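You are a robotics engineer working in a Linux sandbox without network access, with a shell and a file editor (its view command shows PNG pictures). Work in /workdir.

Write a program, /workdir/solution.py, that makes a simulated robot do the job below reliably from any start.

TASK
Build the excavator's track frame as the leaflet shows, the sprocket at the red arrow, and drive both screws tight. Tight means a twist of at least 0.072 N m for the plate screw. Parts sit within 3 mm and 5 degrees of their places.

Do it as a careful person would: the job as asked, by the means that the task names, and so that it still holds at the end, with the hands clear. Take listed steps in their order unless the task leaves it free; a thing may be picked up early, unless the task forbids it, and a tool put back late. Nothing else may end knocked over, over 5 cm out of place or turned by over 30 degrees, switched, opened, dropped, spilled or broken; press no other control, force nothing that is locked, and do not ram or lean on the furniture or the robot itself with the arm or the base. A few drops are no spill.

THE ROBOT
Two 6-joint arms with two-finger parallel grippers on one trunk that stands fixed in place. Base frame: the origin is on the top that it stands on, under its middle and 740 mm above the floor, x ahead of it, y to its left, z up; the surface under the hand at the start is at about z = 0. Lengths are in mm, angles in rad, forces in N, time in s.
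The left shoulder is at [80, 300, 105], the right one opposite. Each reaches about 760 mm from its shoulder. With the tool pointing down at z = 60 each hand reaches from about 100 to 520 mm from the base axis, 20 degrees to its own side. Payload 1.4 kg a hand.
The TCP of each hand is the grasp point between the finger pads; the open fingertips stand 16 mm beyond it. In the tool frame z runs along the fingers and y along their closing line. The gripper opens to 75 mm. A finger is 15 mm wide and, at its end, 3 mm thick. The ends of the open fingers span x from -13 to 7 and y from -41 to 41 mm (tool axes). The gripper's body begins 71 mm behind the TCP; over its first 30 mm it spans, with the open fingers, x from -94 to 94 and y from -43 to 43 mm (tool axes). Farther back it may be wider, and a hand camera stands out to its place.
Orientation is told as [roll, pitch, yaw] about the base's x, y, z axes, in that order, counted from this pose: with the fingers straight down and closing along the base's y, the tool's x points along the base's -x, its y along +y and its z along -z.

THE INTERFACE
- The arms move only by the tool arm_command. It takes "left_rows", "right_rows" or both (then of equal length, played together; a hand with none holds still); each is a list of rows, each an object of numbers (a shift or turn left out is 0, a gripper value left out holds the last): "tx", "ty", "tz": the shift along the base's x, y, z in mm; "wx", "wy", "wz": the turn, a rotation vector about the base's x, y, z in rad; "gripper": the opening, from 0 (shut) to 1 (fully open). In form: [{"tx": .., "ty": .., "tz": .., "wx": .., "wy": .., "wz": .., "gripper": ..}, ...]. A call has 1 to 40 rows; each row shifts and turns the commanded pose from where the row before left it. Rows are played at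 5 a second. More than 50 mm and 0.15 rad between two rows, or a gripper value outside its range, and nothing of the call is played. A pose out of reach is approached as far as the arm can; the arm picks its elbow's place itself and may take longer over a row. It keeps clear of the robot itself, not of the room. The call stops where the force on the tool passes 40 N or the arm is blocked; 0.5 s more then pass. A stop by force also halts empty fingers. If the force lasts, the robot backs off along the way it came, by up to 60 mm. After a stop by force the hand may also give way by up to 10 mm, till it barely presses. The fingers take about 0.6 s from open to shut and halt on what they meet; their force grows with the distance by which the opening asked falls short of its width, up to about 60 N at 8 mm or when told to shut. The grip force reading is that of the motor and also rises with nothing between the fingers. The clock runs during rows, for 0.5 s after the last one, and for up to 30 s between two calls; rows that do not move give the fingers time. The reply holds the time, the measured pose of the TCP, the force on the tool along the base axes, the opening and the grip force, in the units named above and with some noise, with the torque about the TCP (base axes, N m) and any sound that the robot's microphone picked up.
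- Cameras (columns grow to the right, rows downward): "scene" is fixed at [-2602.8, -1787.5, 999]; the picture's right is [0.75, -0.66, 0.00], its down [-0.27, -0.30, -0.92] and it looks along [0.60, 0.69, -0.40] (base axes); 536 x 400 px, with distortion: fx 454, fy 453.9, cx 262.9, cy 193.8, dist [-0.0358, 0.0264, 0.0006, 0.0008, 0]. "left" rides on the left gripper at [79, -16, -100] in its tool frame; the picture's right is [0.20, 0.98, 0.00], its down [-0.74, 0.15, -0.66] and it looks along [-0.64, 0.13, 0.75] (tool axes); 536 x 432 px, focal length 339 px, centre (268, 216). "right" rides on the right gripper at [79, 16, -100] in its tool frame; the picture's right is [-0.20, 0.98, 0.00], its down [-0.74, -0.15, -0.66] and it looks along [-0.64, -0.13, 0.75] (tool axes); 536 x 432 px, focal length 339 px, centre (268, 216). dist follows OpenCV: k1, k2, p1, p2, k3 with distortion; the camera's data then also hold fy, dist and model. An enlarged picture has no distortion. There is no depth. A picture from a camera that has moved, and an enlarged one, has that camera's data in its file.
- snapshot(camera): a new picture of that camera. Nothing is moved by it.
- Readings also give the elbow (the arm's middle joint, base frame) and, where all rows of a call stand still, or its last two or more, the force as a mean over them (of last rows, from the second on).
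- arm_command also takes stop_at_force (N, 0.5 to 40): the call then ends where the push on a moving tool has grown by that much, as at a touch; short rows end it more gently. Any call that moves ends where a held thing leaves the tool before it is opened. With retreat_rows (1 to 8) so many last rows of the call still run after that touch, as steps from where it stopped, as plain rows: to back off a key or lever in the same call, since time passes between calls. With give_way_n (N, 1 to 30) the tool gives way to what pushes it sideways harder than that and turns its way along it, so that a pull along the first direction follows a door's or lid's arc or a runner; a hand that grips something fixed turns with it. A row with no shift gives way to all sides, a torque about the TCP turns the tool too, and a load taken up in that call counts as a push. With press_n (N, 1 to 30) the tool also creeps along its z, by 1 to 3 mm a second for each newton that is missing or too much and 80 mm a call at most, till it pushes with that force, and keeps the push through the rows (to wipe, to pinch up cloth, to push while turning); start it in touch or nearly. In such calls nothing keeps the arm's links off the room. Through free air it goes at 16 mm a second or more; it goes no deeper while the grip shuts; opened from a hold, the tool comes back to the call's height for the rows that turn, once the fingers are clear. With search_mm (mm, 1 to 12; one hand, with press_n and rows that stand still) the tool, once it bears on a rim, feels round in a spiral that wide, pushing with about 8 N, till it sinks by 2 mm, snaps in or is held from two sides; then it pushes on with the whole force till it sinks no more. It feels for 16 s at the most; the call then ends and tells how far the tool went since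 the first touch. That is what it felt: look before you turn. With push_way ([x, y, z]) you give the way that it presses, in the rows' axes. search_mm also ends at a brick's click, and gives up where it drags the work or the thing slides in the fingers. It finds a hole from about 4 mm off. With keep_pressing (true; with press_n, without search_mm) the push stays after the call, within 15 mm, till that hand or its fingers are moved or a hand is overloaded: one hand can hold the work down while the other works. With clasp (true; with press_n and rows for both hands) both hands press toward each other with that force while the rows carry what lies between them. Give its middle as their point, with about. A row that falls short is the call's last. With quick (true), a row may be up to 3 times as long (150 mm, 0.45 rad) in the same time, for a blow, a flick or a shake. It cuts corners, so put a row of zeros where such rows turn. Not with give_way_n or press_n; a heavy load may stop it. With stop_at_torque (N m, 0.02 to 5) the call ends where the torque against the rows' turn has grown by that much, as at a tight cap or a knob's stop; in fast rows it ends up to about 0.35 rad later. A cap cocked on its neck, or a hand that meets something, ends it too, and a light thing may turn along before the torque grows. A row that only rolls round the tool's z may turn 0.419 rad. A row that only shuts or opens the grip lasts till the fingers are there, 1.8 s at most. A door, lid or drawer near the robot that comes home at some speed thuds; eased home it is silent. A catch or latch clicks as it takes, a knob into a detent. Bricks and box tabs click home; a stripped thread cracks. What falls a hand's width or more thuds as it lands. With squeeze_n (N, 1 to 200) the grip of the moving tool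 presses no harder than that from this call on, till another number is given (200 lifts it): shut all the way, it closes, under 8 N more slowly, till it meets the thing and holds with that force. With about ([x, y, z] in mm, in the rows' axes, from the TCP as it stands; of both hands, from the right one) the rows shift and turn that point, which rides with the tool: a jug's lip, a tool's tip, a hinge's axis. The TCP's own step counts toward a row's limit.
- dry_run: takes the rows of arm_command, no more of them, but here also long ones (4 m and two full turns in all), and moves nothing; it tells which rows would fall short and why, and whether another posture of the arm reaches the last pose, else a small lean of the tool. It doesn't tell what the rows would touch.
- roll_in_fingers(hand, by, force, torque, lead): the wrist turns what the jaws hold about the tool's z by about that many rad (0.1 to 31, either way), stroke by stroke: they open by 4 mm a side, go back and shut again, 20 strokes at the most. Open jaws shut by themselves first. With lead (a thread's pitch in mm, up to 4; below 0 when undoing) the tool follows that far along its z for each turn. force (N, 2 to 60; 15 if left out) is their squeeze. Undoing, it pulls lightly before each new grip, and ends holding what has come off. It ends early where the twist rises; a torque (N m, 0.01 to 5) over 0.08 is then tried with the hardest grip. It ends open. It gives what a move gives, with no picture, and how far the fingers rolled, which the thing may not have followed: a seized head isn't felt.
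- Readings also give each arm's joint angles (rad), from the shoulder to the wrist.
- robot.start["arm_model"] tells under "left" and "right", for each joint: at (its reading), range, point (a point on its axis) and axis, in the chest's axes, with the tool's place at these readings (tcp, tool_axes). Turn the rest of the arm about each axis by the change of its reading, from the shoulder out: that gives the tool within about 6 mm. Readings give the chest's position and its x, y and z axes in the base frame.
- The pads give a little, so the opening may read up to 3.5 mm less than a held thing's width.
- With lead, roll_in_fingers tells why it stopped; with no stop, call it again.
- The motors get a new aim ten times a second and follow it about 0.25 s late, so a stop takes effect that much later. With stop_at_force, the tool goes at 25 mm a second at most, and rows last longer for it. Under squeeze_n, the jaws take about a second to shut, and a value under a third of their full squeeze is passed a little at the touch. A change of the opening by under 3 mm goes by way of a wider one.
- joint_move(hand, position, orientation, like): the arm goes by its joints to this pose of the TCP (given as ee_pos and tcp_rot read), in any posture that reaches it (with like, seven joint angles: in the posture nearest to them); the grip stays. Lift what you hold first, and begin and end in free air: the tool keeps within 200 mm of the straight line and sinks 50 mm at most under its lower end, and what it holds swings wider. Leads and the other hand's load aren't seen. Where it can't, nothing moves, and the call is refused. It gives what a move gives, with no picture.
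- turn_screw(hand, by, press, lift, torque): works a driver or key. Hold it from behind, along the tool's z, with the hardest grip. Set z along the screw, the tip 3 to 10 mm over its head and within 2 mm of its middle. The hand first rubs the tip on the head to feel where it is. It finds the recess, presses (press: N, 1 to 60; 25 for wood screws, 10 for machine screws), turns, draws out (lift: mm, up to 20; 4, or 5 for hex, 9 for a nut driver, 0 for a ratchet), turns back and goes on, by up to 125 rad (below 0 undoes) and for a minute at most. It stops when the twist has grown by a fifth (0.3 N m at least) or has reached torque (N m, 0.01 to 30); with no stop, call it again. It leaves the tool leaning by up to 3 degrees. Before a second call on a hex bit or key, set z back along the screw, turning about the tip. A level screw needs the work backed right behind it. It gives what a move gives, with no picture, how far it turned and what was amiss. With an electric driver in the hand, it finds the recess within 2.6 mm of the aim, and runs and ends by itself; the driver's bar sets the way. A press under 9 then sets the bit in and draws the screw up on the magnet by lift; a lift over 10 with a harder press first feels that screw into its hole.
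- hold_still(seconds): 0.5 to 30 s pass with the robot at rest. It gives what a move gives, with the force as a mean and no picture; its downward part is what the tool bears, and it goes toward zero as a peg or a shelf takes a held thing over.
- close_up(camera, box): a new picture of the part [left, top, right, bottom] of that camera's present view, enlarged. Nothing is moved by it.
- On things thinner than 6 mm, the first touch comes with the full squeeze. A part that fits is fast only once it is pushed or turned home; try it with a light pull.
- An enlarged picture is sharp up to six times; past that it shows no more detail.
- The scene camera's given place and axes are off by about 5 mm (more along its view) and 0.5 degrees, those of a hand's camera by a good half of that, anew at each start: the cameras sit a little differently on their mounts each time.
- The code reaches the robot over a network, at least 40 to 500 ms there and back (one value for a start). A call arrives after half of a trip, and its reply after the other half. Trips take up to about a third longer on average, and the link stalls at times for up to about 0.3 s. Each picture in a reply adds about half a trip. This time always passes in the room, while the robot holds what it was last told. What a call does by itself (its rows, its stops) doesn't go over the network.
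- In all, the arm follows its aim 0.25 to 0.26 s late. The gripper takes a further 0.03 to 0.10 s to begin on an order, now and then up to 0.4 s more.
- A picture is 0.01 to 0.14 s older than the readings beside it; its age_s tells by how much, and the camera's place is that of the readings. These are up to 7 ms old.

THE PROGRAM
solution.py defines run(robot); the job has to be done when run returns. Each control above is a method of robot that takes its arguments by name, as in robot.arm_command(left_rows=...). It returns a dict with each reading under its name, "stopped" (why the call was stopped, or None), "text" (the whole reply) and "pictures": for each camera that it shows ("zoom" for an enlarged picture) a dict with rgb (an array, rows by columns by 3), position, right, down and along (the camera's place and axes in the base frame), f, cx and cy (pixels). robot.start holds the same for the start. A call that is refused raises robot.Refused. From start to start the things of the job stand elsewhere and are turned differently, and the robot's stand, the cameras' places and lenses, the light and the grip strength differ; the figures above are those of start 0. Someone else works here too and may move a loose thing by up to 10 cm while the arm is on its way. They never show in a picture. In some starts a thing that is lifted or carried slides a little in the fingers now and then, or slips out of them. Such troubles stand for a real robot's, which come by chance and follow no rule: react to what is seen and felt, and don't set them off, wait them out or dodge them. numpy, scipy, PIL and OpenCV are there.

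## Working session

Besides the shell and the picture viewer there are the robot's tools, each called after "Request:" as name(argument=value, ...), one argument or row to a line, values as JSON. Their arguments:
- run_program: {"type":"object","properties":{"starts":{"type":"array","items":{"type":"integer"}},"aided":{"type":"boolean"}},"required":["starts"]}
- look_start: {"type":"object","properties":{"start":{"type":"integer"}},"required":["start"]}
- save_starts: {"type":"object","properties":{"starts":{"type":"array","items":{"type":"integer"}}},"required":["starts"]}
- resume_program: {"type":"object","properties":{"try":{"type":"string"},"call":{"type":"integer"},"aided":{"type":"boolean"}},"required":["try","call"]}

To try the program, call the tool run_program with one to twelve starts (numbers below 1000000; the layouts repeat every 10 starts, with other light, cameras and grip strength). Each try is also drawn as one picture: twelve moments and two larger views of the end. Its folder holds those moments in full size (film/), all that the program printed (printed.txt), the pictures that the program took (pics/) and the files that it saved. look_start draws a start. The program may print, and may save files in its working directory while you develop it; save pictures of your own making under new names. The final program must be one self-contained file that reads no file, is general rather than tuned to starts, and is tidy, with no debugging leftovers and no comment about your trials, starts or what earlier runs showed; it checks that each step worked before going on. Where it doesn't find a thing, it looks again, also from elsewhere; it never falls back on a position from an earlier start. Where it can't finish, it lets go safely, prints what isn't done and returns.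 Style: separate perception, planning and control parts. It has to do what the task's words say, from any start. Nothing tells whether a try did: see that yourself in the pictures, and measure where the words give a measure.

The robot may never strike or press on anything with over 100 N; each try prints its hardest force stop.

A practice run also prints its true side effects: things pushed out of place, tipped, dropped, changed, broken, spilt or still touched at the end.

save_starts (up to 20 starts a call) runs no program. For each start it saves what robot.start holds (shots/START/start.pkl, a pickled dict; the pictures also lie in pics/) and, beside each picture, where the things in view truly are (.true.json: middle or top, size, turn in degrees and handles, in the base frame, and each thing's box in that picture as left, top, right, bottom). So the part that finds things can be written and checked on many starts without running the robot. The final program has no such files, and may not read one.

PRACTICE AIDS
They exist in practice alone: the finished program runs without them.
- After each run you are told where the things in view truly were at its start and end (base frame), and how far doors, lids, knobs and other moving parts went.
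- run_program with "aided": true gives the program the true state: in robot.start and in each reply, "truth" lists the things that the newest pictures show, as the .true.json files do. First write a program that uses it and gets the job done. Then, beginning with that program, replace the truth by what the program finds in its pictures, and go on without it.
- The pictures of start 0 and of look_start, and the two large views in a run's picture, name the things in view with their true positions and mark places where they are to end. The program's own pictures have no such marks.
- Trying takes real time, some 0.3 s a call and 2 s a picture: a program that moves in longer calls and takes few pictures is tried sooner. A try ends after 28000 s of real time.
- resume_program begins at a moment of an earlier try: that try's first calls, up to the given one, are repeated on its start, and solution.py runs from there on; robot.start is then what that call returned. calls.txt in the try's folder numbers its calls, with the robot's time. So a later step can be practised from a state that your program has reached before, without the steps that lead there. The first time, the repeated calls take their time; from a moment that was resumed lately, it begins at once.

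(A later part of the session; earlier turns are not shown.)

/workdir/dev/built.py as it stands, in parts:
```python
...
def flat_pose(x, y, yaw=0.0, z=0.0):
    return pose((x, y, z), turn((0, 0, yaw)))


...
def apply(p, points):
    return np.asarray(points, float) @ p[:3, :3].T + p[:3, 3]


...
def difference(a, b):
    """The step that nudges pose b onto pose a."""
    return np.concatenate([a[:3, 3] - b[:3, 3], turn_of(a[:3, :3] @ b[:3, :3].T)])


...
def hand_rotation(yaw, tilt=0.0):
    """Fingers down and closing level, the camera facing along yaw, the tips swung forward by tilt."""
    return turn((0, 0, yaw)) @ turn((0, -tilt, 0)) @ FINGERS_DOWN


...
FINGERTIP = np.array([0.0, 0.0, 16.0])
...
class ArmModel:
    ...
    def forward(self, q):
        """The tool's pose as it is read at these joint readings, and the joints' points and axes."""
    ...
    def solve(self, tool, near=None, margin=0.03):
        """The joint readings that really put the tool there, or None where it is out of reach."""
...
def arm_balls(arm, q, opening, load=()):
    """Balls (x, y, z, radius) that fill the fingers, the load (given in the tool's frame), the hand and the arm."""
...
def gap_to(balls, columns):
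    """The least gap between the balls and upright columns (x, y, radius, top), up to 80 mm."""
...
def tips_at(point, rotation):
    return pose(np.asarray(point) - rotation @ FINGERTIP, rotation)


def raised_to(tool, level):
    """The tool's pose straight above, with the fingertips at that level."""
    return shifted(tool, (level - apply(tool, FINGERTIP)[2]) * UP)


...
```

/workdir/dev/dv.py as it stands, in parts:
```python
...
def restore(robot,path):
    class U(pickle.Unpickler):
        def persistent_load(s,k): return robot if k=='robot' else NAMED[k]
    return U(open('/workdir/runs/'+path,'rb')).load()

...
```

```bash
cd /workdir; sed -n '/^== 3/,/^== 4/p;/^== 5/,/^== 6/p;/^== 11/,/^== 12/p' runs/046_start24/printed.txt | grep -v "identify none" | cut -c1-200
```

```text
== 3 fitting part 3 (drive sprocket) call 286 sim 299.0 real 586
    route DIRECT 19 right [257. 118.   9.] lies False pick q [ 1.2   0.7   1.25  1.23  1.57 -1.96] yaw -175 gap 64 merit 18+21 tilt 0.00 put q [0.93 0.59 1.4  1.19 1.57 0.05] gap 21 at [275.  -3.  38.
[71]    fit_lying drive sprocket [258.1 117.6   0.2] lean 0.1 yaw -9.2 share 0.92 n 176
[72]    fit_lying drive sprocket [257.1 118.1   0.7] lean 0.1 yaw -9.0 share 0.88 n 151
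    lower left 0.3 miss [ 1.2  0.8 -0.3] F 0.7
    grip opening 22.8
  ! right 331.2 stopped in row 22 (right hand): the held thing left the tool; the commanded pose is now the measured one ['stopped in row 22 (right hand): the held thing left the tool; the commanded p
Setback in fitting part 3 (drive sprocket): the right arm stopped: stopped in row 22 (right hand): the held thing left the tool; the commanded pose is now the measured one
[73]    find_again [ 286.9 -124.1    0. ] lean 0.0 yaw -85.9
[74]    find_again [446.2 -31.9  13.9] lean 0.1 yaw -88.9
[79]    identify drive sprocket [277.6  -2.    0.5] lean 0.2 yaw 4.1
    route DIRECT 20 right [278.  -2.  11.] lies False pick q [ 0.98  0.58  1.45  1.15  1.57 -0.42] yaw 84 gap 14 merit 20+20 tilt 0.00 put q [ 0.98  0.57  1.43  1.18  1.58 -0.42] gap 21 at [276.  -2. 
[81]    fit_lying drive sprocket [276.7  -2.2   7.3] lean 0.2 yaw 4.1 share 0.92 n 175
[82]    fit_lying drive sprocket [275.6  -2.1   8.2] lean 0.1 yaw 4.2 share 0.88 n 157
    lower left -0.1 miss [-0.5  0.8  0.1] F 1.1
    grip opening 23.0
[83]    fit_held drive sprocket moved [-0.4 -0.  -1. ] lean 0.4 share 0.91 n 129
[84]    fit_lying track frame [ 286.5 -124.6    0.4] lean 0.1 yaw -85.5 share 0.95 n 107
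[85]    fit_held drive sprocket moved [-0.1  0.  -0. ] lean 0.5 share 0.94 n 134
[86]    fit_lying track frame [ 286.8 -124.6    0.9] lean 0.5 yaw -85.6 share 0.94 n 122
    lower left -1.0 miss [-0.8 -1.4  1. ] F -0.1
    lower left 0.3 miss [-0.2 -0.4 -0.3] F -0.8
[87][88]    fit_lying track frame [ 286.1 -124.4    2.3] lean 0.8 yaw -85.9 share 0.82 n 154
    fit_on_pin drive sprocket off [-0.4  0.7  0.8] lean 0.4 share 0.93 n 173
== 4 fitting part 4 (idler wheel) call 412 sim 433.4 real 843
== 5 fitting part 5 (track roller) call 480 sim 499.7 real 948
    route DIRECT 18 right [ 373. -134.   11.] lies False pick q [0.48 0.57 1.49 1.12 1.58 0.05] yaw 28 gap 24 merit 21+17 tilt 0.00 put q [ 0.93  0.38  1.75  1.05  1.57 -0.42] gap 9 at [260. -57.  31.
[97]    fit_lying track roller [ 374.4 -134.9   -0.6] lean 0.1 yaw -0.0 share 0.90 n 114
[98]    fit_lying track roller [ 374.5 -135.4    0. ] lean 0.1 yaw -0.0 share 0.92 n 119
    lower left -0.7 miss [-0.2  0.4  0.7] F 0.2
    grip opening 22.6
  ! right 529.0 stopped in row 7 (right hand): the held thing left the tool; the commanded pose is now the measured one ['stopped in row 7 (right hand): the held thing left the tool; the commanded pos
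Setback in fitting part 5 (track roller): the right arm stopped: stopped in row 7 (right hand): the held thing left the tool; the commanded pose is now the measured one
[99]    find_again [ 286.3 -124.     0. ] lean 0.0 yaw -85.7
[100]    find_again [446.4 -31.9  13.5] lean 0.2 yaw -88.9
[101][102]    identify track roller [355.7 -97.   -0.3] lean 0.0 yaw 0.0
    route DIRECT 18 right [ 273. -328.   11.] lies False pick q [-0.13  0.08  2.16  0.95  1.59  0.06] yaw -7 gap 24 merit 21+17 tilt 0.00 put q [ 0.93  0.38  1.75  1.05  1.58 -0.42] gap 9 at [260. -57
[103]    fit_lying track roller [ 274.6 -329.3   -0.1] lean 0.0 yaw -0.0 share 0.91 n 116
[104]    fit_lying track roller [ 274.8 -329.3   -0.3] lean 0.1 yaw -0.0 share 0.92 n 120
    lower left -0.3 miss [-0.4  0.1  0.3] F 2.3
    grip opening 23.0
[105]    fit_held track roller moved [-0.3  0.  -1. ] lean 0.4 share 0.89 n 92
[106]    fit_lying track frame [ 286.6 -123.7    0.1] lean 0.1 yaw -85.8 share 0.94 n 146
[107]    fit_held track roller moved [ 0.   0.  -0.1] lean 0.3 share 0.83 n 85
[108]    fit_lying track frame [ 287.  -124.4    0.1] lean 0.1 yaw -85.9 share 0.96 n 130
    lower left -1.5 miss [-0.5  0.1  1.5] F -2.1
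    lower left 0.2 miss [-0.2  0.1 -0.2] F 1.9
[109][110]    fit_lying track frame [ 286.4 -124.     0.4] lean 0.2 yaw -85.7 share 0.84 n 182
    fit_on_pin track roller off [-0.2 -0.2  0.1] lean 0.1 share 0.91 n 115
== 6 fitting part 6 (track roller) call 589 sim 614.3 real 1087
== 11 laying the side plate on call 983 sim 994.6 real 1578
    plan_plate_hold [ 2. -0. 14.] 9
[160]    fit_lying side plate [446.3 -30.8  14.5] lean 0.1 yaw -88.8 share 0.94 n 233
[161]    fit_lying side plate [445.6 -29.6  14.5] lean 0.0 yaw -88.6 share 0.96 n 240
    lower left -0.4 miss [-0.3  0.4  0.4] F 1.7
    grip opening 55.6
  ! right 1017.1 None ['right hand out of reach, approached as far as the arm can: row 10 (row 10: joint 4 at its end (1 is at the shoulder); short by 6.0 mm and 0.0 rad)']
  ! right 1020.6 stopped in row 11 (right hand): the held thing left the tool; the commanded pose is now the measured one ['stopped in row 11 (right hand): the held thing left the tool; the commanded 
Setback in laying the side plate on: the right arm stopped: stopped in row 11 (right hand): the held thing left the tool; the commanded pose is now the measured one
[162]    find_again [ 286.5 -125.3    0. ] lean 0.0 yaw -86.1
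[163]    find_again [ 175.1 -133.8    0.4] lean 0.3 yaw -91.1
    plan_plate_hold [ 0.  0. 17.] 0
[164]    fit_lying side plate [ 174.4 -131.9    0.5] lean 0.1 yaw -90.8 share 0.95 n 237
[165]    fit_lying side plate [ 175.5 -132.5    0.6] lean 0.1 yaw -91.1 share 0.96 n 215
    lower left -0.2 miss [-0.5 -0.2  0.2] F 0.5
    grip opening 55.4
[166][167]    fit_lying track frame [ 286.8 -123.9    0.2] lean 0.0 yaw -86.0 share 0.97 n 99
[168][169]    fit_lying track frame [ 284.7 -123.5   -1.9] lean 0.2 yaw -86.4 share 0.77 n 85
    lower left 0.2 miss [-0.8  0.4 -0.2] F 12.5
[170]    fit_lying side plate [ 285.8 -124.4   29.8] lean 0.6 yaw -86.2 share 0.95 n 234
== 12 setting screw 1 call 1089 sim 1106.9 real 1763
```

```bash
cd /workdir/dev; cat > t_l5.py <<'E'
from dv import *; import glob
J=restore(None,'ck_l5.pkl'); arm=J.hands[0].arm
tool=tips_at((111,-393,10),hand_rotation(0.1,-0.1))
for r in sorted(glob.glob('/workdir/runs/046_*/ck_2.pkl')+glob.glob('/workdir/runs/03[68]_*/ck_2.pkl')):
    a=restore(None,r[14:]).hands[0].arm; q=a.solve(tool)
    if q is None: print(r,None); continue
    rd=a.forward(q)[0]; print(r[14:25],(apply(rd,FINGERTIP)-apply(tool,FINGERTIP)).round(1),np.degrees(difference(rd,tool)[3:]).round(1),a.errors[21:24].round(1))
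arm.errors=arm.USUAL_ERRORS
B=flat_pose(225,-482,np.radians(-65))
block=[(*apply(B,(x,y,0))[:2],4,70) for x in np.linspace(-91,91,47) for y in np.linspace(-31,31,17)]
C=np.array(block+[(207,-445,21,226),(243,-520,16,196),(60,-300,45,130)])
def worst(q,op):
    Bs=arm_balls(arm,q,op); g=[(gap_to(Bs[i:i+1],C),i) for i in range(len(Bs))]; g,i=min(g)
    c=min((C[:-3],C[-3:-1],C[-1:]),key=lambda c:gap_to(Bs[i:i+1],c))[0]
    part='f' if i<32 else 'b' if i<48 else 'c' if i<52 else 'l'
    return f"{g:3.0f}{part}{ {130:'B',226:'D',70:'T'}.get(int(c[3]),'?')}"
ys=np.arange(-105,61,15)
for lev,op in((10,38),(15,32)):
  print(lev,op,''.join(f'{y:8d}' for y in ys))
  for tilt in (.3,.15,0,-.15,-.3,-.45,-.6):
    s=''
    for yaw in ys:
        t=tips_at((111,-393,lev),hand_rotation(np.radians(yaw),tilt)); q=arm.solve(t)
        if q is None: s+='       .'; continue
        up=sum(arm.solve(raised_to(t,z),q) is not None for z in (30,50,75))
        s+=f'  {worst(q,op)}{up}'
    print(f'{tilt:5.2f}',s)
E
python t_l5.py
```

```text
036_start13 [-1.5  1.7  2.6] [-0.4  3.1 -1.2] [-7.1  0.2  0.4]
036_start14 [-2.2  4.7  1.8] [ 0.2  3.2 -3.4] [-8.3  2.7  0.4]
036_start15 [3.7 8.3 1.3] [ 2.6  2.8 -2.1] [-13.8   3.2  -0.2]
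036_start17 [ 5.3  0.4 -1.7] [ 1.7 -1.7 -0.5] [ 2.6  4.3 -0.1]
036_start19 [-1.   0.8  0.5] [-0.7  2.4  1.1] [-3.  -2.9  0.2]
038_start10 [2.4 4.9 0.9] [1.7 1.7 3. ] [-6.  -1.9  0.6]
038_start11 [-1.3 -3.   0.3] [-1.4  1.2 -0.8] [ 1.   0.3 -0.4]
038_start15 [4.1 8.5 1.4] [ 2.6  2.7 -2.1] [-14.2   3.2  -0.3]
038_start16 [-0.5 -4.2 -1.3] [-0.4 -2.  -1.5] [10.2  1.3 -0.2]
038_start18 [-1.   1.7  0.7] [-0.1  2.3  3.4] [-3.1 -3.5  0.2]
038_start19 [-1.   1.2  0.9] [-0.7  2.4  1.2] [-2.8 -3.3  0.2]
046_start21 [-1.4 -1.3 -0.5] [-1.2  1.2 -0.7] [ 0.9 -0.3 -0.1]
046_start22 [-2.7 -3.4  0.6] [-2.1  1.3 -1. ] [ 2.4 -1.9  0.1]
046_start23 [-1.2  0.8  2.6] [-0.5  3.3 -1. ] [-6.5 -0.   0.3]
046_start24 [-1.6  4.8  1.7] [ 0.   3.2 -3.5] [-7.8  2.4  0.4]
046_start26 [-0.9 -3.1 -0.6] [-0.2 -1.9 -1.5] [10.8  0.4 -0.3]
046_start27 [ 4.8  1.  -1.2] [ 1.8 -1.6 -0.3] [ 2.6  4.  -0.1]
046_start28 [-0.2  2.5 -0.1] [0.1 2.1 3.5] [-3.8 -4.3  0.3]
046_start29 [-2.1  0.4  0.5] [-0.7  2.4  1.4] [-3.3 -3.4 -0. ]
046_start30 [2.8 4.1 1.6] [1.6 1.9 2.9] [-6.9 -0.3  0.5]
10 38     -105     -90     -75     -60     -45     -30     -15       0      15      30      45      60
 0.30     5fT3    1fT3  -21cB3  -44cB3  -44cB3  -17cB3   10bB3   10bB3   11fT3    4fT3    1fT2       .
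 0.15     3fT3    0fT3  -23cB3  -28cB3  -28cB3  -24cB3    0lD3    0lD3    1fT3   -5fT3   -1fT3    1bB3
 0.00     2fT3    2fT3  -13cB3  -14cB3  -14lD3  -26lD3  -30lD3  -26lD3  -15lD3   -9fT3    1fT3    1fT3
-0.15     5fT3   -1fT3   -6fT3  -16fT3  -21lD3  -43lD3  -52lD3  -31lD3  -16fT3   -8fT3   -2fT3    2bB3
-0.30    10fT3   -0fT3   -6fT3  -18fT3  -31bD3  -44bD3  -32lD3  -16fT3  -16fT3   -7fT3   -1fT3    1bB3
-0.45    14fT3    3fT3   -7fT3  -18bT3  -34bD3  -50bD3  -32bD3  -18bT3  -17fT3   -8fT3    2fT3    1bB3
-0.60    17fT3    6fT3   -6fT2  -20bT2  -41lD3  -50bD3  -29bD3  -18bT3  -19bT3   -7fT3    4fT3    1bB3
15 32     -105     -90     -75     -60     -45     -30     -15       0      15      30      45      60
 0.30     9fT3    6cB3  -21cB3  -39cB3  -39cB3  -17cB3    9bB3   10bB3   13fT3    8fT3    6fT2       .
 0.15     6fT3    3cB3  -23cB3  -23cB3  -23cB3  -23cB3    0lD3    0lD3    2lD3    0fT3    3fT3    1bB3
 0.00     5fT3    5fT3   -8cB3   -9cB3  -14lD3  -26lD3  -30lD3  -26lD3  -15lD3   -5fT3    4fT3    1bB3
-0.15     8fT3    2fT3   -3fT3  -14fT3  -21lD3  -43lD3  -52lD3  -30lD3  -14fT3   -5fT3    1fT3    2bB3
-0.30    12fT3    3fT3   -3fT3  -14fT3  -31bD3  -44bD3  -32lD3  -16bD3  -16fT3   -4fT3    2fT3    1bB3
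-0.45    17fT3    6fT3   -4fT3  -17fT3  -34bD3  -50bD3  -32bD3  -16fT3  -18fT3   -5fT3    5fT3    1bB3
-0.60    20fT3    9fT3   -3fT2  -18bT2  -40lD3  -50bD3  -31fD3  -18fT3  -18fT3   -4fT3    7fT3    1bB3
```

```bash
cd /workdir; ls; ls src dev runs | head -150; wc -l src/*
```

```text
dev
pics
runs
shots
solution.py
src
start0
dev:
__pycache__
arm20.pkl
ba.py
build.py
built.py
cal20.pkl
ck_l5.pkl
conv7.py
dv.py
dv_old.py
errm.py
errm2.py
geo.py
geo1.pkl
geo2.pkl
geo2.py
geo3.py
kin.py
lay.py
layouts.pkl
lib0.py
mont.py
poses0.pkl
poses3.pkl
s7.pkl
self.pkl
sh.py
src_old
src_v2
src_v3
src_v4
src_v5
src_v6
src_v7
sv.py
t1.py
t10.py
t11.py
t12.py
t13.py
t14.py
t15.py
t16.py
t17.py
t2.py
t20.py
t21.py
t22.py
t23.py
t24.py
t25.py
t3.py
t4.py
t5.py
t6.py
t7.py
t8.py
t9.py
t_a.py
t_b.py
t_b2.py
t_b3.py
t_c.py
t_carve.py
t_cock.py
t_l.py
t_l5.py
t_s.py
t_sag.py
t_sh.py
t_sh2.py
t_tr.py
truecam.py
vis0.py

runs:
002_start1
003_start0
004_start0
005_start1
005_start2
005_start3
005_start4
005_start5
005_start6
005_start7
005_start8
005_start9
006_start10
007_start20
007_start7
008_start20
009_start20
010_start20
011_start20
012_start20
013_start20
014_start20
015_start20
016_start20
017_start20
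018_start20
019_start20
020_start20
021_start20
022_start20
023_start20
024_start20
026_start20
027_start13
027_start15
028_start5
029_start5
030_start5
031_start11
031_start12
031_start20
032_start13
032_start14
032_start15
032_start16
032_start17
032_start18
032_start19
033_start15
034_start15
035_start19
036_start13
036_start14
036_start15
036_start17
036_start19
037_start15
038_start10
038_start11
038_start15
038_start16
038_start18
038_start19
039_start5
040_start15
040_start19
041_start15
042_start0
043_start0
044_start0
045_start15
046_start21
046_start22
      0 src/__pycache__
    133 src/a_geometry.py
    293 src/b_shapes.py
    148 src/c_arm.py
    279 src/d_fit.py
    216 src/e_scene.py
    397 src/f_plan.py
    235 src/g_hand.py
    236 src/h_bench.py
    552 src/i_job.py
   2489 totalwc: src/__pycache__: Is a directory
```

```bash
cd /workdir; cat src/a_geometry.py src/b_shapes.py src/c_arm.py
```

```text
"""Builds the excavator's track frame as its leaflet shows and drives both screws tight.

Parts of this file: geometry, the known shapes, the arm model, perception, planning, control, the job.
Lengths are in mm and angles in rad.  A pose is a 4 x 4 matrix.
"""
import itertools
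import re
from contextlib import suppress
from dataclasses import dataclass
from enum import Enum
from functools import cache, cached_property, partial

import cv2
import numpy as np
from scipy.spatial import ConvexHull
from scipy.spatial.transform import Rotation

# ======================================================================================================
# Geometry
# ======================================================================================================

UP = np.array([0.0, 0.0, 1.0])
FINGERS_DOWN = np.diag([-1.0, 1.0, -1.0])


def unit(v):
    return v / np.maximum(np.linalg.norm(v, axis=-1, keepdims=True), 1e-12)


def norm(v):
    return float(np.linalg.norm(v))


def wrap(angle):
    return (angle + np.pi) % (2 * np.pi) - np.pi


def cross(a, b):
    return np.array([a[1] * b[2] - a[2] * b[1], a[2] * b[0] - a[0] * b[2], a[0] * b[1] - a[1] * b[0]])


def turn(vector):
    """The rotation matrix of a rotation vector."""
    x, y, z = vector
    angle = (x * x + y * y + z * z) ** 0.5
    if angle < 1e-12:
        return np.eye(3)
    k = np.array([[0, -z, y], [z, 0, -x], [-y, x, 0]]) / angle
    return np.eye(3) + np.sin(angle) * k + (1 - np.cos(angle)) * k @ k


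def turn_of(matrix):
    """The rotation vector of a rotation matrix."""
    return Rotation.from_matrix(matrix[:3, :3]).as_rotvec()


def turn_between(a, b):
    """The least rotation that takes direction a to direction b."""
    axis = cross(a, b)
    return turn(unit(axis) * np.arctan2(norm(axis), np.dot(a, b)))


def pose(position=(0, 0, 0), rotation=None):
    result = np.eye(4)
    result[:3, 3] = position
    if rotation is not None:
        result[:3, :3] = rotation
    return result


def flat_pose(x, y, yaw=0.0, z=0.0):
    return pose((x, y, z), turn((0, 0, yaw)))


def inverse(p):
    return pose(-p[:3, :3].T @ p[:3, 3], p[:3, :3].T)


def apply(p, points):
    return np.asarray(points, float) @ p[:3, :3].T + p[:3, 3]


def shifted(p, shift):
    return pose(p[:3, 3] + shift, p[:3, :3])


def turned_about(point, rotation):
    return pose(point - rotation @ point, rotation)


def nudged(p, step):
    """The pose shifted by step[:3] and turned about its own origin by step[3:]."""
    return pose(p[:3, 3] + step[:3], turn(step[3:]) @ p[:3, :3])


def difference(a, b):
    """The step that nudges pose b onto pose a."""
    return np.concatenate([a[:3, 3] - b[:3, 3], turn_of(a[:3, :3] @ b[:3, :3].T)])


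def yaw_of(p):
    return float(np.arctan2(p[1, 0], p[0, 0]))


def lean_of(p):
    return float(np.arccos(np.clip(p[2, 2], -1, 1)))


def heading(angle):
    return np.array([np.cos(angle), np.sin(angle), 0.0])


def hand_rotation(yaw, tilt=0.0):
    """Fingers down and closing level, the camera facing along yaw, the tips swung forward by tilt."""
    return turn((0, 0, yaw)) @ turn((0, -tilt, 0)) @ FINGERS_DOWN


def hand_yaw(tool):
    return float(np.arctan2(-tool[0, 1], tool[1, 1]))


def levelled(p, z):
    return flat_pose(*p[:2, 3], yaw_of(p), z)


def upright(part, point, axis=UP):
    """The part's pose with its foot at the point, turned as little as possible to stand along the axis."""
    return pose(point, turn_between(part[:3, 2], axis) @ part[:3, :3])


def at_distance(p, eye, distance):
    """The pose slid along the line of sight until it is that far from the eye."""
    return pose(eye + distance * unit(p[:3, 3] - eye), p[:3, :3])
from a_geometry import *
# ======================================================================================================
# The known shapes: the edges that a camera sees of each, and the solids with which it hides other things
# ======================================================================================================


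def line_edge(a, b, count, inset=0.0):
    """Points along a straight edge, each with its tangent: rows of six numbers."""
    a, b = np.array(a, float), np.array(b, float)
    along = unit(b - a)
    steps = inset + (norm(b - a) - 2 * inset) * (np.arange(count) + 0.5) / count
    return np.hstack([a + steps[:, None] * along, np.tile(along, (count, 1))])


def circle_edge(x, y, z, radius, count):
    angle = 2 * np.pi * (np.arange(count) + 0.5) / count
    c, s, zero = np.cos(angle), np.sin(angle), np.zeros(count)
    return np.column_stack([x + radius * c, y + radius * s, z + zero, -s, c, zero])


@dataclass
class Cylinder:
    radius: float
    bottom: float
    top: float
    x: float = 0.0
    y: float = 0.0

    @property
    def hull(self):
        return np.vstack([circle_edge(self.x, self.y, z, self.radius, 16)[:, :3] for z in (self.bottom, self.top)])

    def hides(self, points, eye, margin):
        rays = eye - points
        rise = np.where(np.abs(rays[:, 2]) < 1e-6, 1e-6, rays[:, 2])
        ends = (np.array([[self.bottom - margin], [self.top + margin]]) - points[:, 2]) / rise
        first, last = np.maximum(ends.min(0), 0), np.minimum(ends.max(0), 1)
        offset = points[:, :2] - (self.x, self.y)
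        nearest = -(offset * rays[:, :2]).sum(1) / np.maximum((rays[:, :2] ** 2).sum(1), 1e-9)
        closest = offset + rays[:, :2] * np.clip(nearest, first, np.maximum(first, last))[:, None]
        return (first < last) & (np.linalg.norm(closest, axis=1) < self.radius + margin)


class Convex:
    def __init__(self, corners):
        self.corners = np.array(corners, float)
        self.planes = np.unique(ConvexHull(self.corners).equations.round(6), axis=0)

    @classmethod
    def box(cls, xs, ys, zs):
        return cls(list(itertools.product(xs, ys, zs)))

    def distance(self, points):
        """A lower bound of the distance from the solid; negative inside."""
        return (points @ self.planes[:, :3].T + self.planes[:, 3]).max(-1)

    def hides(self, points, eye, margin):
        start = points @ self.planes[:, :3].T + self.planes[:, 3] - margin
        slope = (eye - points) @ self.planes[:, :3].T
        crossing = -start / np.where(np.abs(slope) < 1e-9, 1e-9, slope)
        first = np.where(slope < -1e-9, crossing, 0).max(1)
        last = np.where(slope > -1e-9, crossing, 1).min(1)
        return np.maximum(first, 0) < np.minimum(last, 1)


def unhidden(edges, eye, solids, margin):
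    seen = np.ones(len(edges), bool)
    for solid in solids:
        seen &= ~solid.hides(edges[:, :3], eye, margin)
    return seen


def prism_edges(sides, bottom, top, eye, spacing, inset):
    """The silhouette of upright walls, each given by its two corners in counterclockwise order."""
    edges = []
    for a, b in sides:
        facing = np.dot(eye[:2] - a, (b[1] - a[1], a[0] - b[0])) > 0
        z = bottom if facing else top
        edges.append(line_edge((*a, z), (*b, z), int(norm(b - a) / spacing) + 1, inset))
    return edges


class Turned:
    """A part made on a lathe, standing on its z axis.

    steps are its stacked cylinders and marks further circles on its top; held with the fingertips at grip_level
    it is grip_width wide.  Fallen over, it rests on the two rims (radius, z) of rests_on; let go with a lean
    of up to safe_lean, it rights itself.
    """
    turns = (0.0,)

    def __init__(self, name, steps, marks, grip_level, grip_width, rests_on=None):
        self.name, self.marks, self.rests_on = name, marks, rests_on
        self.grip_level, self.grip_width = grip_level, grip_width
        self.solids = [Cylinder(*step) for step in steps]
        self.radius = max(solid.radius for solid in self.solids)
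        self.height = max(z for _, z in marks)
        self.safe_lean = 0.3 if self.solids[0].radius > 5 else 0.0

    @property
    def hull(self):
        return Cylinder(self.radius, 0, self.height).hull

    @property
    def lying(self):
        """Its pose when it has fallen over along x, or None for a part that doesn't stay so."""
        if self.rests_on is None:
            return None
        (low_radius, low), (high_radius, high) = self.rests_on
        rotation = turn((0, np.arctan2(high - low, high_radius - low_radius), 0))
        return pose(-(rotation @ (low_radius, 0, low))[2] * UP, rotation)

    def round_edges(self, eye, solids):
        edges = [circle_edge(0, 0, z, radius, 24) for radius, z in self.marks]
        radii = [0] + [solid.radius for solid in solids] + [0]
        for below, solid, above in zip(radii, solids, radii[2:]):
            count = 36 if solid.radius < 20 else 56
            edges += [circle_edge(0, 0, z, solid.radius, count)
                      for z, neighbour in ((solid.bottom, below), (solid.top, above)) if neighbour < solid.radius]
            graze = np.arccos(min(1.0, solid.radius / max(norm(eye[:2]), 1e-6)))
            for side in (-graze, graze):
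                foot = heading(np.arctan2(eye[1], eye[0]) + side) * solid.radius
                edges.append(line_edge(foot + solid.bottom * UP, foot + solid.top * UP,
                                       int(round(solid.top - solid.bottom)) // 2 + 1))
        return edges

    def edges(self, eye):
        edges = np.vstack(self.round_edges(eye, self.solids))
        return edges[unhidden(edges, eye, self.solids, -0.08)]


class Sprocket(Turned):
    turns = np.radians(np.arange(-12, 12, 2.4))
    tooth = np.array([(23.5, -3.4), (29, -1.1), (29, 1.1), (23.5, 3.4)])

    def __init__(self):
        super().__init__("drive sprocket", [(23, 5, 11), (12, 11, 19.5)], [(6.95, 20), (6.25, 19.3)], 14, 24)
        self.radius = 29.0
        teeth = [self.tooth @ turn(UP * angle)[:2, :2] for angle in np.radians(np.arange(0, 360, 24))]
        self.sides = [side for tooth in teeth for side in zip(tooth, tooth[1:])]

    def edges(self, eye):
        edges = np.vstack(self.round_edges(eye, self.solids[1:]) + prism_edges(self.sides, 5, 10.8, eye, 2.5, 0.3))
        return edges[unhidden(edges, eye, self.solids, -0.08)]


BUSH = Turned("axle bush", [(9.5, 0, 3), (6, 3, 22.2)], [(4.75, 23), (4.2, 22.45)], 9, 12, [(9.5, 3), (6, 22.2)])
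TRACK_ROLLER = Turned("track roller", [(12, 0.4, 2.9), (10.2, 2.9, 20), (12, 20, 22.5)], [(4, 23), (3.3, 22.3)],
                      10, 24, [(12, 0.4), (12, 22.5)])
CARRIER_ROLLER = Turned("carrier roller", [(8, 0.4, 8), (7, 8, 15), (8, 15, 22.5)], [(7.5, 23), (4, 23), (3.3, 22.3)],
                        10, 16, [(8, 0.4), (8, 22.5)])
IDLER = Turned("idler wheel", [(24, 0.4, 7), (26.5, 7, 13), (24, 13, 19.6)], [(6.95, 20), (6.25, 19.3)], 4, 53)
SPROCKET = Sprocket()
SCREW = Turned("plate screw", [(2.5, 0.5, 12), (4.6, 12, 14.8)], [(3.7, 15.7), (2.9, 15.7)], 9.5, 9,
               [(2.5, 0.5), (4.6, 12)])
PARTS = [BUSH, TRACK_ROLLER, CARRIER_ROLLER, IDLER, SPROCKET, SCREW]

OUTLINE = np.array([(-88, -28), (88, -28), (134, -13), (134, 9), (80, 28), (-80, 28), (-134, 9), (-134, -13)], float)
ARROW = np.array([(-111, -2), (-83.5, -12), (-83.5, 8)])
AXLES = [(-122, -2), (122, -2)]
TRACK_PINS = [(-69, -21), (-23, -21), (23, -21), (69, -21)]
CARRIER_PINS = [(-70, 21), (70, 21)]
POSTS = [(-30, 10), (36, 10)]
REST_LEVEL, BLOCK_LEVEL, PLATE_WIDTH = 14.0, 12.0, 56.0
SCREW_LENGTH, SCREW_PITCH, SCREW_TRAVEL = 12.0, 0.8, 5.0
SHEET, FLANGE, POST_TOP, PIN_TOP, AXLE_TOP, PLATE_THICKNESS = 5.0, 3.0, 29.0, 33.2, 36.0, 4.0


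def sheet_rim(spacing):
    """Points around the outline of frame and side plate."""
    corners = np.column_stack([OUTLINE, np.zeros(len(OUTLINE))])
    return np.vstack([line_edge(a, b, int(norm(b - a) / spacing) + 1)[:, :3] for a, b in zip(corners, np.roll(corners, -1, 0))])


def sheet_edges(eye, bottom, top, face):
    """The outline that frame and side plate share, and the red arrow on the face of both."""
    edges = prism_edges(zip(OUTLINE, np.roll(OUTLINE, -1, 0)), bottom, top, eye, 3.5, 5)
    return edges + [line_edge((*a, face), (*b, face), 10, 2.5) for a, b in zip(ARROW, np.roll(ARROW, -1, 0))]


def sheet_hull(top):
    return np.array([(*corner, z) for corner in OUTLINE for z in (0, top)])


class Frame:
    """The track frame, with the parts on it that hide some of its edges."""
    name, radius = "track frame", 134.0
    pins = ([Cylinder(4.0, SHEET, 34.7, *at) for at in AXLES]
            + [Cylinder(2.95, SHEET, 31.95, *at) for at in TRACK_PINS + CARRIER_PINS]
            + [Cylinder(4.9, SHEET, 28.5, *at) for at in POSTS])

    def __init__(self, seats=()):
        self.parts = [Cylinder(seat.shape.radius, seat.level, seat.level + seat.shape.height, *seat.at) for seat in seats]
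        self.solids = self.pins + self.parts
        self.hull = np.vstack([sheet_hull(SHEET)] + [solid.hull for solid in self.solids])

    def edges(self, eye):
        sheet = np.vstack(sheet_edges(eye, 0.7, 4.7, SHEET))
        tops = np.vstack([circle_edge(pin.x, pin.y, pin.top, pin.radius, 14) for pin in self.pins]
                         + [circle_edge(*at, 28.5, 2.2, 10) for at in POSTS])
        return np.vstack([sheet[unhidden(sheet, eye, self.solids, 1.0)], tops[unhidden(tops, eye, self.parts, 0.3)]])


class Plate:
    name, radius = "side plate", 134.0
    hull = sheet_hull(PLATE_THICKNESS)
    solids = [Convex(hull)]
    holes = [(at, 4.3) for at in AXLES] + [(at, 3.4) for at in TRACK_PINS + CARRIER_PINS] + [(at, 2.8) for at in POSTS]

    def edges(self, eye):
        rims = [circle_edge(*at, PLATE_THICKNESS, radius, 14) for at, radius in self.holes]
        return np.vstack(sheet_edges(eye, 0, PLATE_THICKNESS, PLATE_THICKNESS) + rims)


class ArmFoot:
    """The sheet by which an arm is fixed to the table, with the arm's base on it."""
    radius = 100.0

    def edges(self, eye):
        sides = [line_edge((x, -90, 3), (x, 90, 3), 40) for x in (-35, 35)]
        ends = [line_edge((-25, y, 3), (25, y, 3), 14) for y in (-100, 100)]
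        holes = [circle_edge(x, y, 3, 3.3, 8) for x in (-20, 20) for y in (-90, -50, 50, 90)]
        edges = np.vstack(sides + ends + holes)
        return edges[unhidden(edges, eye, [Cylinder(42, 0, 140)], 0)]


class Fingertips:
    """The outline of the ends of both fingers when they are fully open, in the tool's frame."""
    lines = [((5, 0, 15.8), (-5.5, 0, 16), 5), ((-6, 0, 15.3), (-15, 0, 6), 8), ((5, 0, 15.6), (5, 1, 15.6), 1),
             ((5, 1.3, 16.2), (5, 2.3, 16.2), 2), ((5, 3.1, 14.8), (5, 7.5, -9), 16)]

    def edges(self, eye):
        return np.vstack([line_edge(*(np.add(end, (0, FULL_OPENING / 2, 0)) * (1, side, 1) for end in (a, b)), count)
                          for side in (-1, 1) for a, b, count in self.lines])


FRAME, PLATE, ARM_FOOT, FINGERTIPS = Frame(), Plate(), ArmFoot(), Fingertips()
FULL_OPENING = 75.0


@dataclass(eq=False)
class Seat:
    """Where on the frame a part belongs, and the levels of the pin's top and of the tightest place that it goes over."""
    shape: Turned
    at: tuple
    level: float
    pin_top: float
    entry: float

    @property
    def pose(self):
        return flat_pose(*self.at, z=self.level)


@dataclass(eq=False)
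class Thing:
    shape: object
    pose: np.ndarray

    @property
    def hull(self):
        return apply(self.pose, self.shape.hull)

    @property
    def middle(self):
        return self.hull.mean(0)

    @property
    def column(self):
        """The upright column (x, y, radius, top) that holds it."""
        return *self.middle[:2], np.linalg.norm((self.hull - self.middle)[:, :2], axis=1).max(), self.hull[:, 2].max()

    @property
    def lies(self):
        """Whether it has fallen over."""
        return lean_of(self.pose) > 0.7


# In the leaflet's order; the first axle is the one at the red arrow.
SEATS = ([Seat(BUSH, at, SHEET, AXLE_TOP, AXLE_TOP) for at in AXLES]
         + [Seat(shape, at, SHEET + FLANGE, AXLE_TOP, SHEET + BUSH.height) for shape, at in zip((SPROCKET, IDLER), AXLES)]
         + [Seat(TRACK_ROLLER, at, SHEET, PIN_TOP, PIN_TOP) for at in TRACK_PINS]
         + [Seat(CARRIER_ROLLER, at, SHEET, PIN_TOP, PIN_TOP) for at in CARRIER_PINS])


@cache
def gripper_solids(opening):
    """Both fingers, each in two pieces, and the gripper's body, in the tool's frame."""
    sections = [(16.5, -5.5, 5, 3), (6, -15, 6, 4.7), (-10, -22, 6, 8), (-58, -44, 6, 34)]
    fingers = [Convex([(x, side * (opening / 2 + y), z) for z, back, front, thick in piece
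                       for x in (back, front) for y in (0, thick)])
               for side in (-1, 1) for piece in (sections[:3], sections[2:])]
    return fingers + [Convex.box((-75, 6), (-90, 90), (-100, -56))]
from a_geometry import *
# ======================================================================================================
# The arm model
# ======================================================================================================

JOINTS = [0, 1, 3, 4, 5, 6]
FINGERTIP = np.array([0.0, 0.0, 16.0])


def read_tool(reply, side):
    angles = reply[side + "_tcp_rot"]
    return pose(reply[side + "_ee_pos"], Rotation.from_euler("xyz", angles).as_matrix() @ FINGERS_DOWN)


def read_joints(reply, side):
    return np.array(reply[side + "_joint angles"])[JOINTS]


def read_camera(picture):
    axes = np.array([picture["right"], picture["down"], picture["along"]]).T
    return pose(picture["position"], Rotation.from_matrix(axes).as_matrix())


@dataclass
class Posture:
    """A point on and the direction of each joint's axis, and the torque that the arm's weight puts on it."""
    points: np.ndarray
    axes: np.ndarray
    torques: np.ndarray

    @property
    def leans(self):
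        """To which side of its slack each joint is pressed, from -1 to 1."""
        return np.tanh(8 * self.torques)


class ArmModel:
    """An arm's kinematics, and what is known of the errors between its motor readings and where it really is.

    leeway is a function that asks the robot how much room it leaves the tool between two sets of joint readings;
    failed holds the joint readings of grasps that did not work out.
    """

    OFFSET, GIVE, SLACK = slice(0, 6), slice(6, 12), slice(12, 18)
    BASE_TURN, BASE_SHIFT, TOOL_SHIFT, CAMERA_TURN = slice(18, 21), slice(21, 24), slice(24, 27), slice(27, 30)
    ERROR_SPREAD = np.r_[np.radians([2, 1.5, 1.5, 2.5, 2.5, 2.5]), np.radians([0.01, 0.06, 0.08, 0.3, 0.6, 0.8]),
                         np.radians([0.01, 0.1, 0.1, 0.15, 0.15, 0.15]), np.radians([0.5, 1.5, 0.01]), 8, 8, 0.7,
                         [1.5] * 3, [0.006] * 3]
    USUAL_ERRORS = np.r_[np.zeros(6), np.radians([0, 0.06, 0.06, 0.45, 0.8, 0]), np.zeros(18)]

    def __init__(self, start, side, leeway=None):
        self.leeway, self.failed = leeway, []
        model = start["arm_model"][side]
        chest = pose(start["chest position"], np.array(start["chest axes"]).T)
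        self.rest = np.array(model["at"])[JOINTS]
        self.low, self.high = np.array(model["range"])[JOINTS].T
        self.points = apply(chest, model["point"])[JOINTS]
        self.axes = unit(np.array(model["axis"])[JOINTS] @ chest[:3, :3].T)
        self.rest_tool = chest @ pose(model["tcp"], Rotation.from_matrix(np.array(model["tool_axes"]).T).as_matrix())
        self.base = self.points[0] * [1, 1, 0]
        self.sense = np.sign(self.axes[0, 2])
        self.given_mount = inverse(read_tool(start, side)) @ read_camera(start["pictures"][side])
        self.mount = self.given_mount
        self.errors = self.USUAL_ERRORS
        self.certainty = np.diag(1 / self.ERROR_SPREAD ** 2)

    def forward(self, q):
        """The tool's pose as it is read at these joint readings, and the joints' points and axes."""
        rotation, shift = np.eye(3), np.zeros(3)
        points, axes = np.empty((6, 3)), np.empty((6, 3))
        for i in range(6):
            points[i], axes[i] = rotation @ self.points[i] + shift, rotation @ self.axes[i]
            rotation = rotation @ turn(self.axes[i] * (q[i] - self.rest[i]))
            shift = points[i] - rotation @ self.points[i]
        return pose(shift, rotation) @ self.rest_tool, points, axes

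    def posture(self, q):
        tool, points, axes = self.forward(q)
        masses = np.array([(points[1] + points[2]) / 2, (points[2] + points[3]) / 2, points[4],
                           apply(tool, (-30, 0, -110))])
        weights = np.array([13.7, 9.8, 7.8, 8.8]) / 1000
        carried = np.array([1, 2, 4, 5]) >= np.arange(6)[:, None]
        arms = masses - points[:, None]
        moments = arms[..., 0] * axes[:, None, 1] - arms[..., 1] * axes[:, None, 0]
        return Posture(points, axes, (moments * carried) @ weights)

    def base_error(self):
        return shifted(turned_about(self.points[0], turn(self.errors[self.BASE_TURN])), self.errors[self.BASE_SHIFT])

    def joint_errors(self, posture):
        return self.errors[self.OFFSET] + self.errors[self.GIVE] * posture.torques + self.errors[self.SLACK] * posture.leans

    def bend(self, posture):
        motion = self.base_error()
        for point, axis, angle in zip(posture.points, posture.axes, self.joint_errors(posture)):
            motion = motion @ turned_about(point, turn(axis * angle))
        return motion

    def real(self, posture, reading):
        """Where the tool is when it is read so."""
        return self.bend(posture) @ reading @ pose(self.errors[self.TOOL_SHIFT])

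    def reading(self, posture, tool):
        """How the tool is read when it is there."""
        return inverse(self.bend(posture)) @ tool @ pose(-self.errors[self.TOOL_SHIFT])

    def real_at(self, q):
        return self.real(self.posture(q), self.forward(q)[0])

    @property
    def camera_on_tool(self):
        return turned_about(FINGERTIP, turn(self.errors[self.CAMERA_TURN])) @ self.mount

    def sensitivity(self, posture, tool, point):
        """How each error shifts and turns a thing that the camera sees at this point."""
        def about(centres, axes):
            return np.hstack([np.cross(axes, point - centres), axes])

        joints = about(posture.points, posture.axes)
        return np.vstack([joints, joints * posture.torques[:, None], joints * posture.leans[:, None],
                          about(self.points[0], np.eye(3)), np.eye(3, 6), tool[:3, :3].T @ np.eye(3, 6),
                          about(apply(tool, FINGERTIP), tool[:3, :3].T)]).T

    def azimuth(self, point):
        return float(np.arctan2(point[1] - self.base[1], point[0] - self.base[0]))

    def radius(self, point):
        return norm(np.asarray(point)[:2] - self.base[:2])

    def solve(self, tool, near=None, margin=0.03):
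        """The joint readings that really put the tool there, or None where it is out of reach."""
        tool = inverse(self.base_error()) @ tool @ pose(-self.errors[self.TOOL_SHIFT])
        if near is None:
            azimuth = self.azimuth(apply(tool, (-43, 0, -166)))
            roll = wrap(azimuth - hand_yaw(tool))
            near = np.array([self.sense * azimuth, 0.4, 1.6, 1.0, np.pi / 2, self.sense * roll])
        q = np.array(near, float)
        weights = np.array([1, 1, 1, 200, 200, 200])
        for _ in range(20):
            now, points, axes = self.forward(q)
            miss = difference(tool, now) * weights
            if norm(miss) < 0.05:
                q = q - self.joint_errors(self.posture(q))
                return q if np.all((q > self.low + margin) & (q < self.high - margin)) else None
            jacobian = np.vstack([np.cross(axes, now[:3, 3] - points).T, 200 * axes.T])
            step = np.linalg.solve(jacobian.T @ jacobian + np.eye(6), jacobian.T @ miss)
            q = np.clip(q + step * min(1, 0.6 / np.abs(step).max()), self.low - 0.3, self.high + 0.3)
        return None
```

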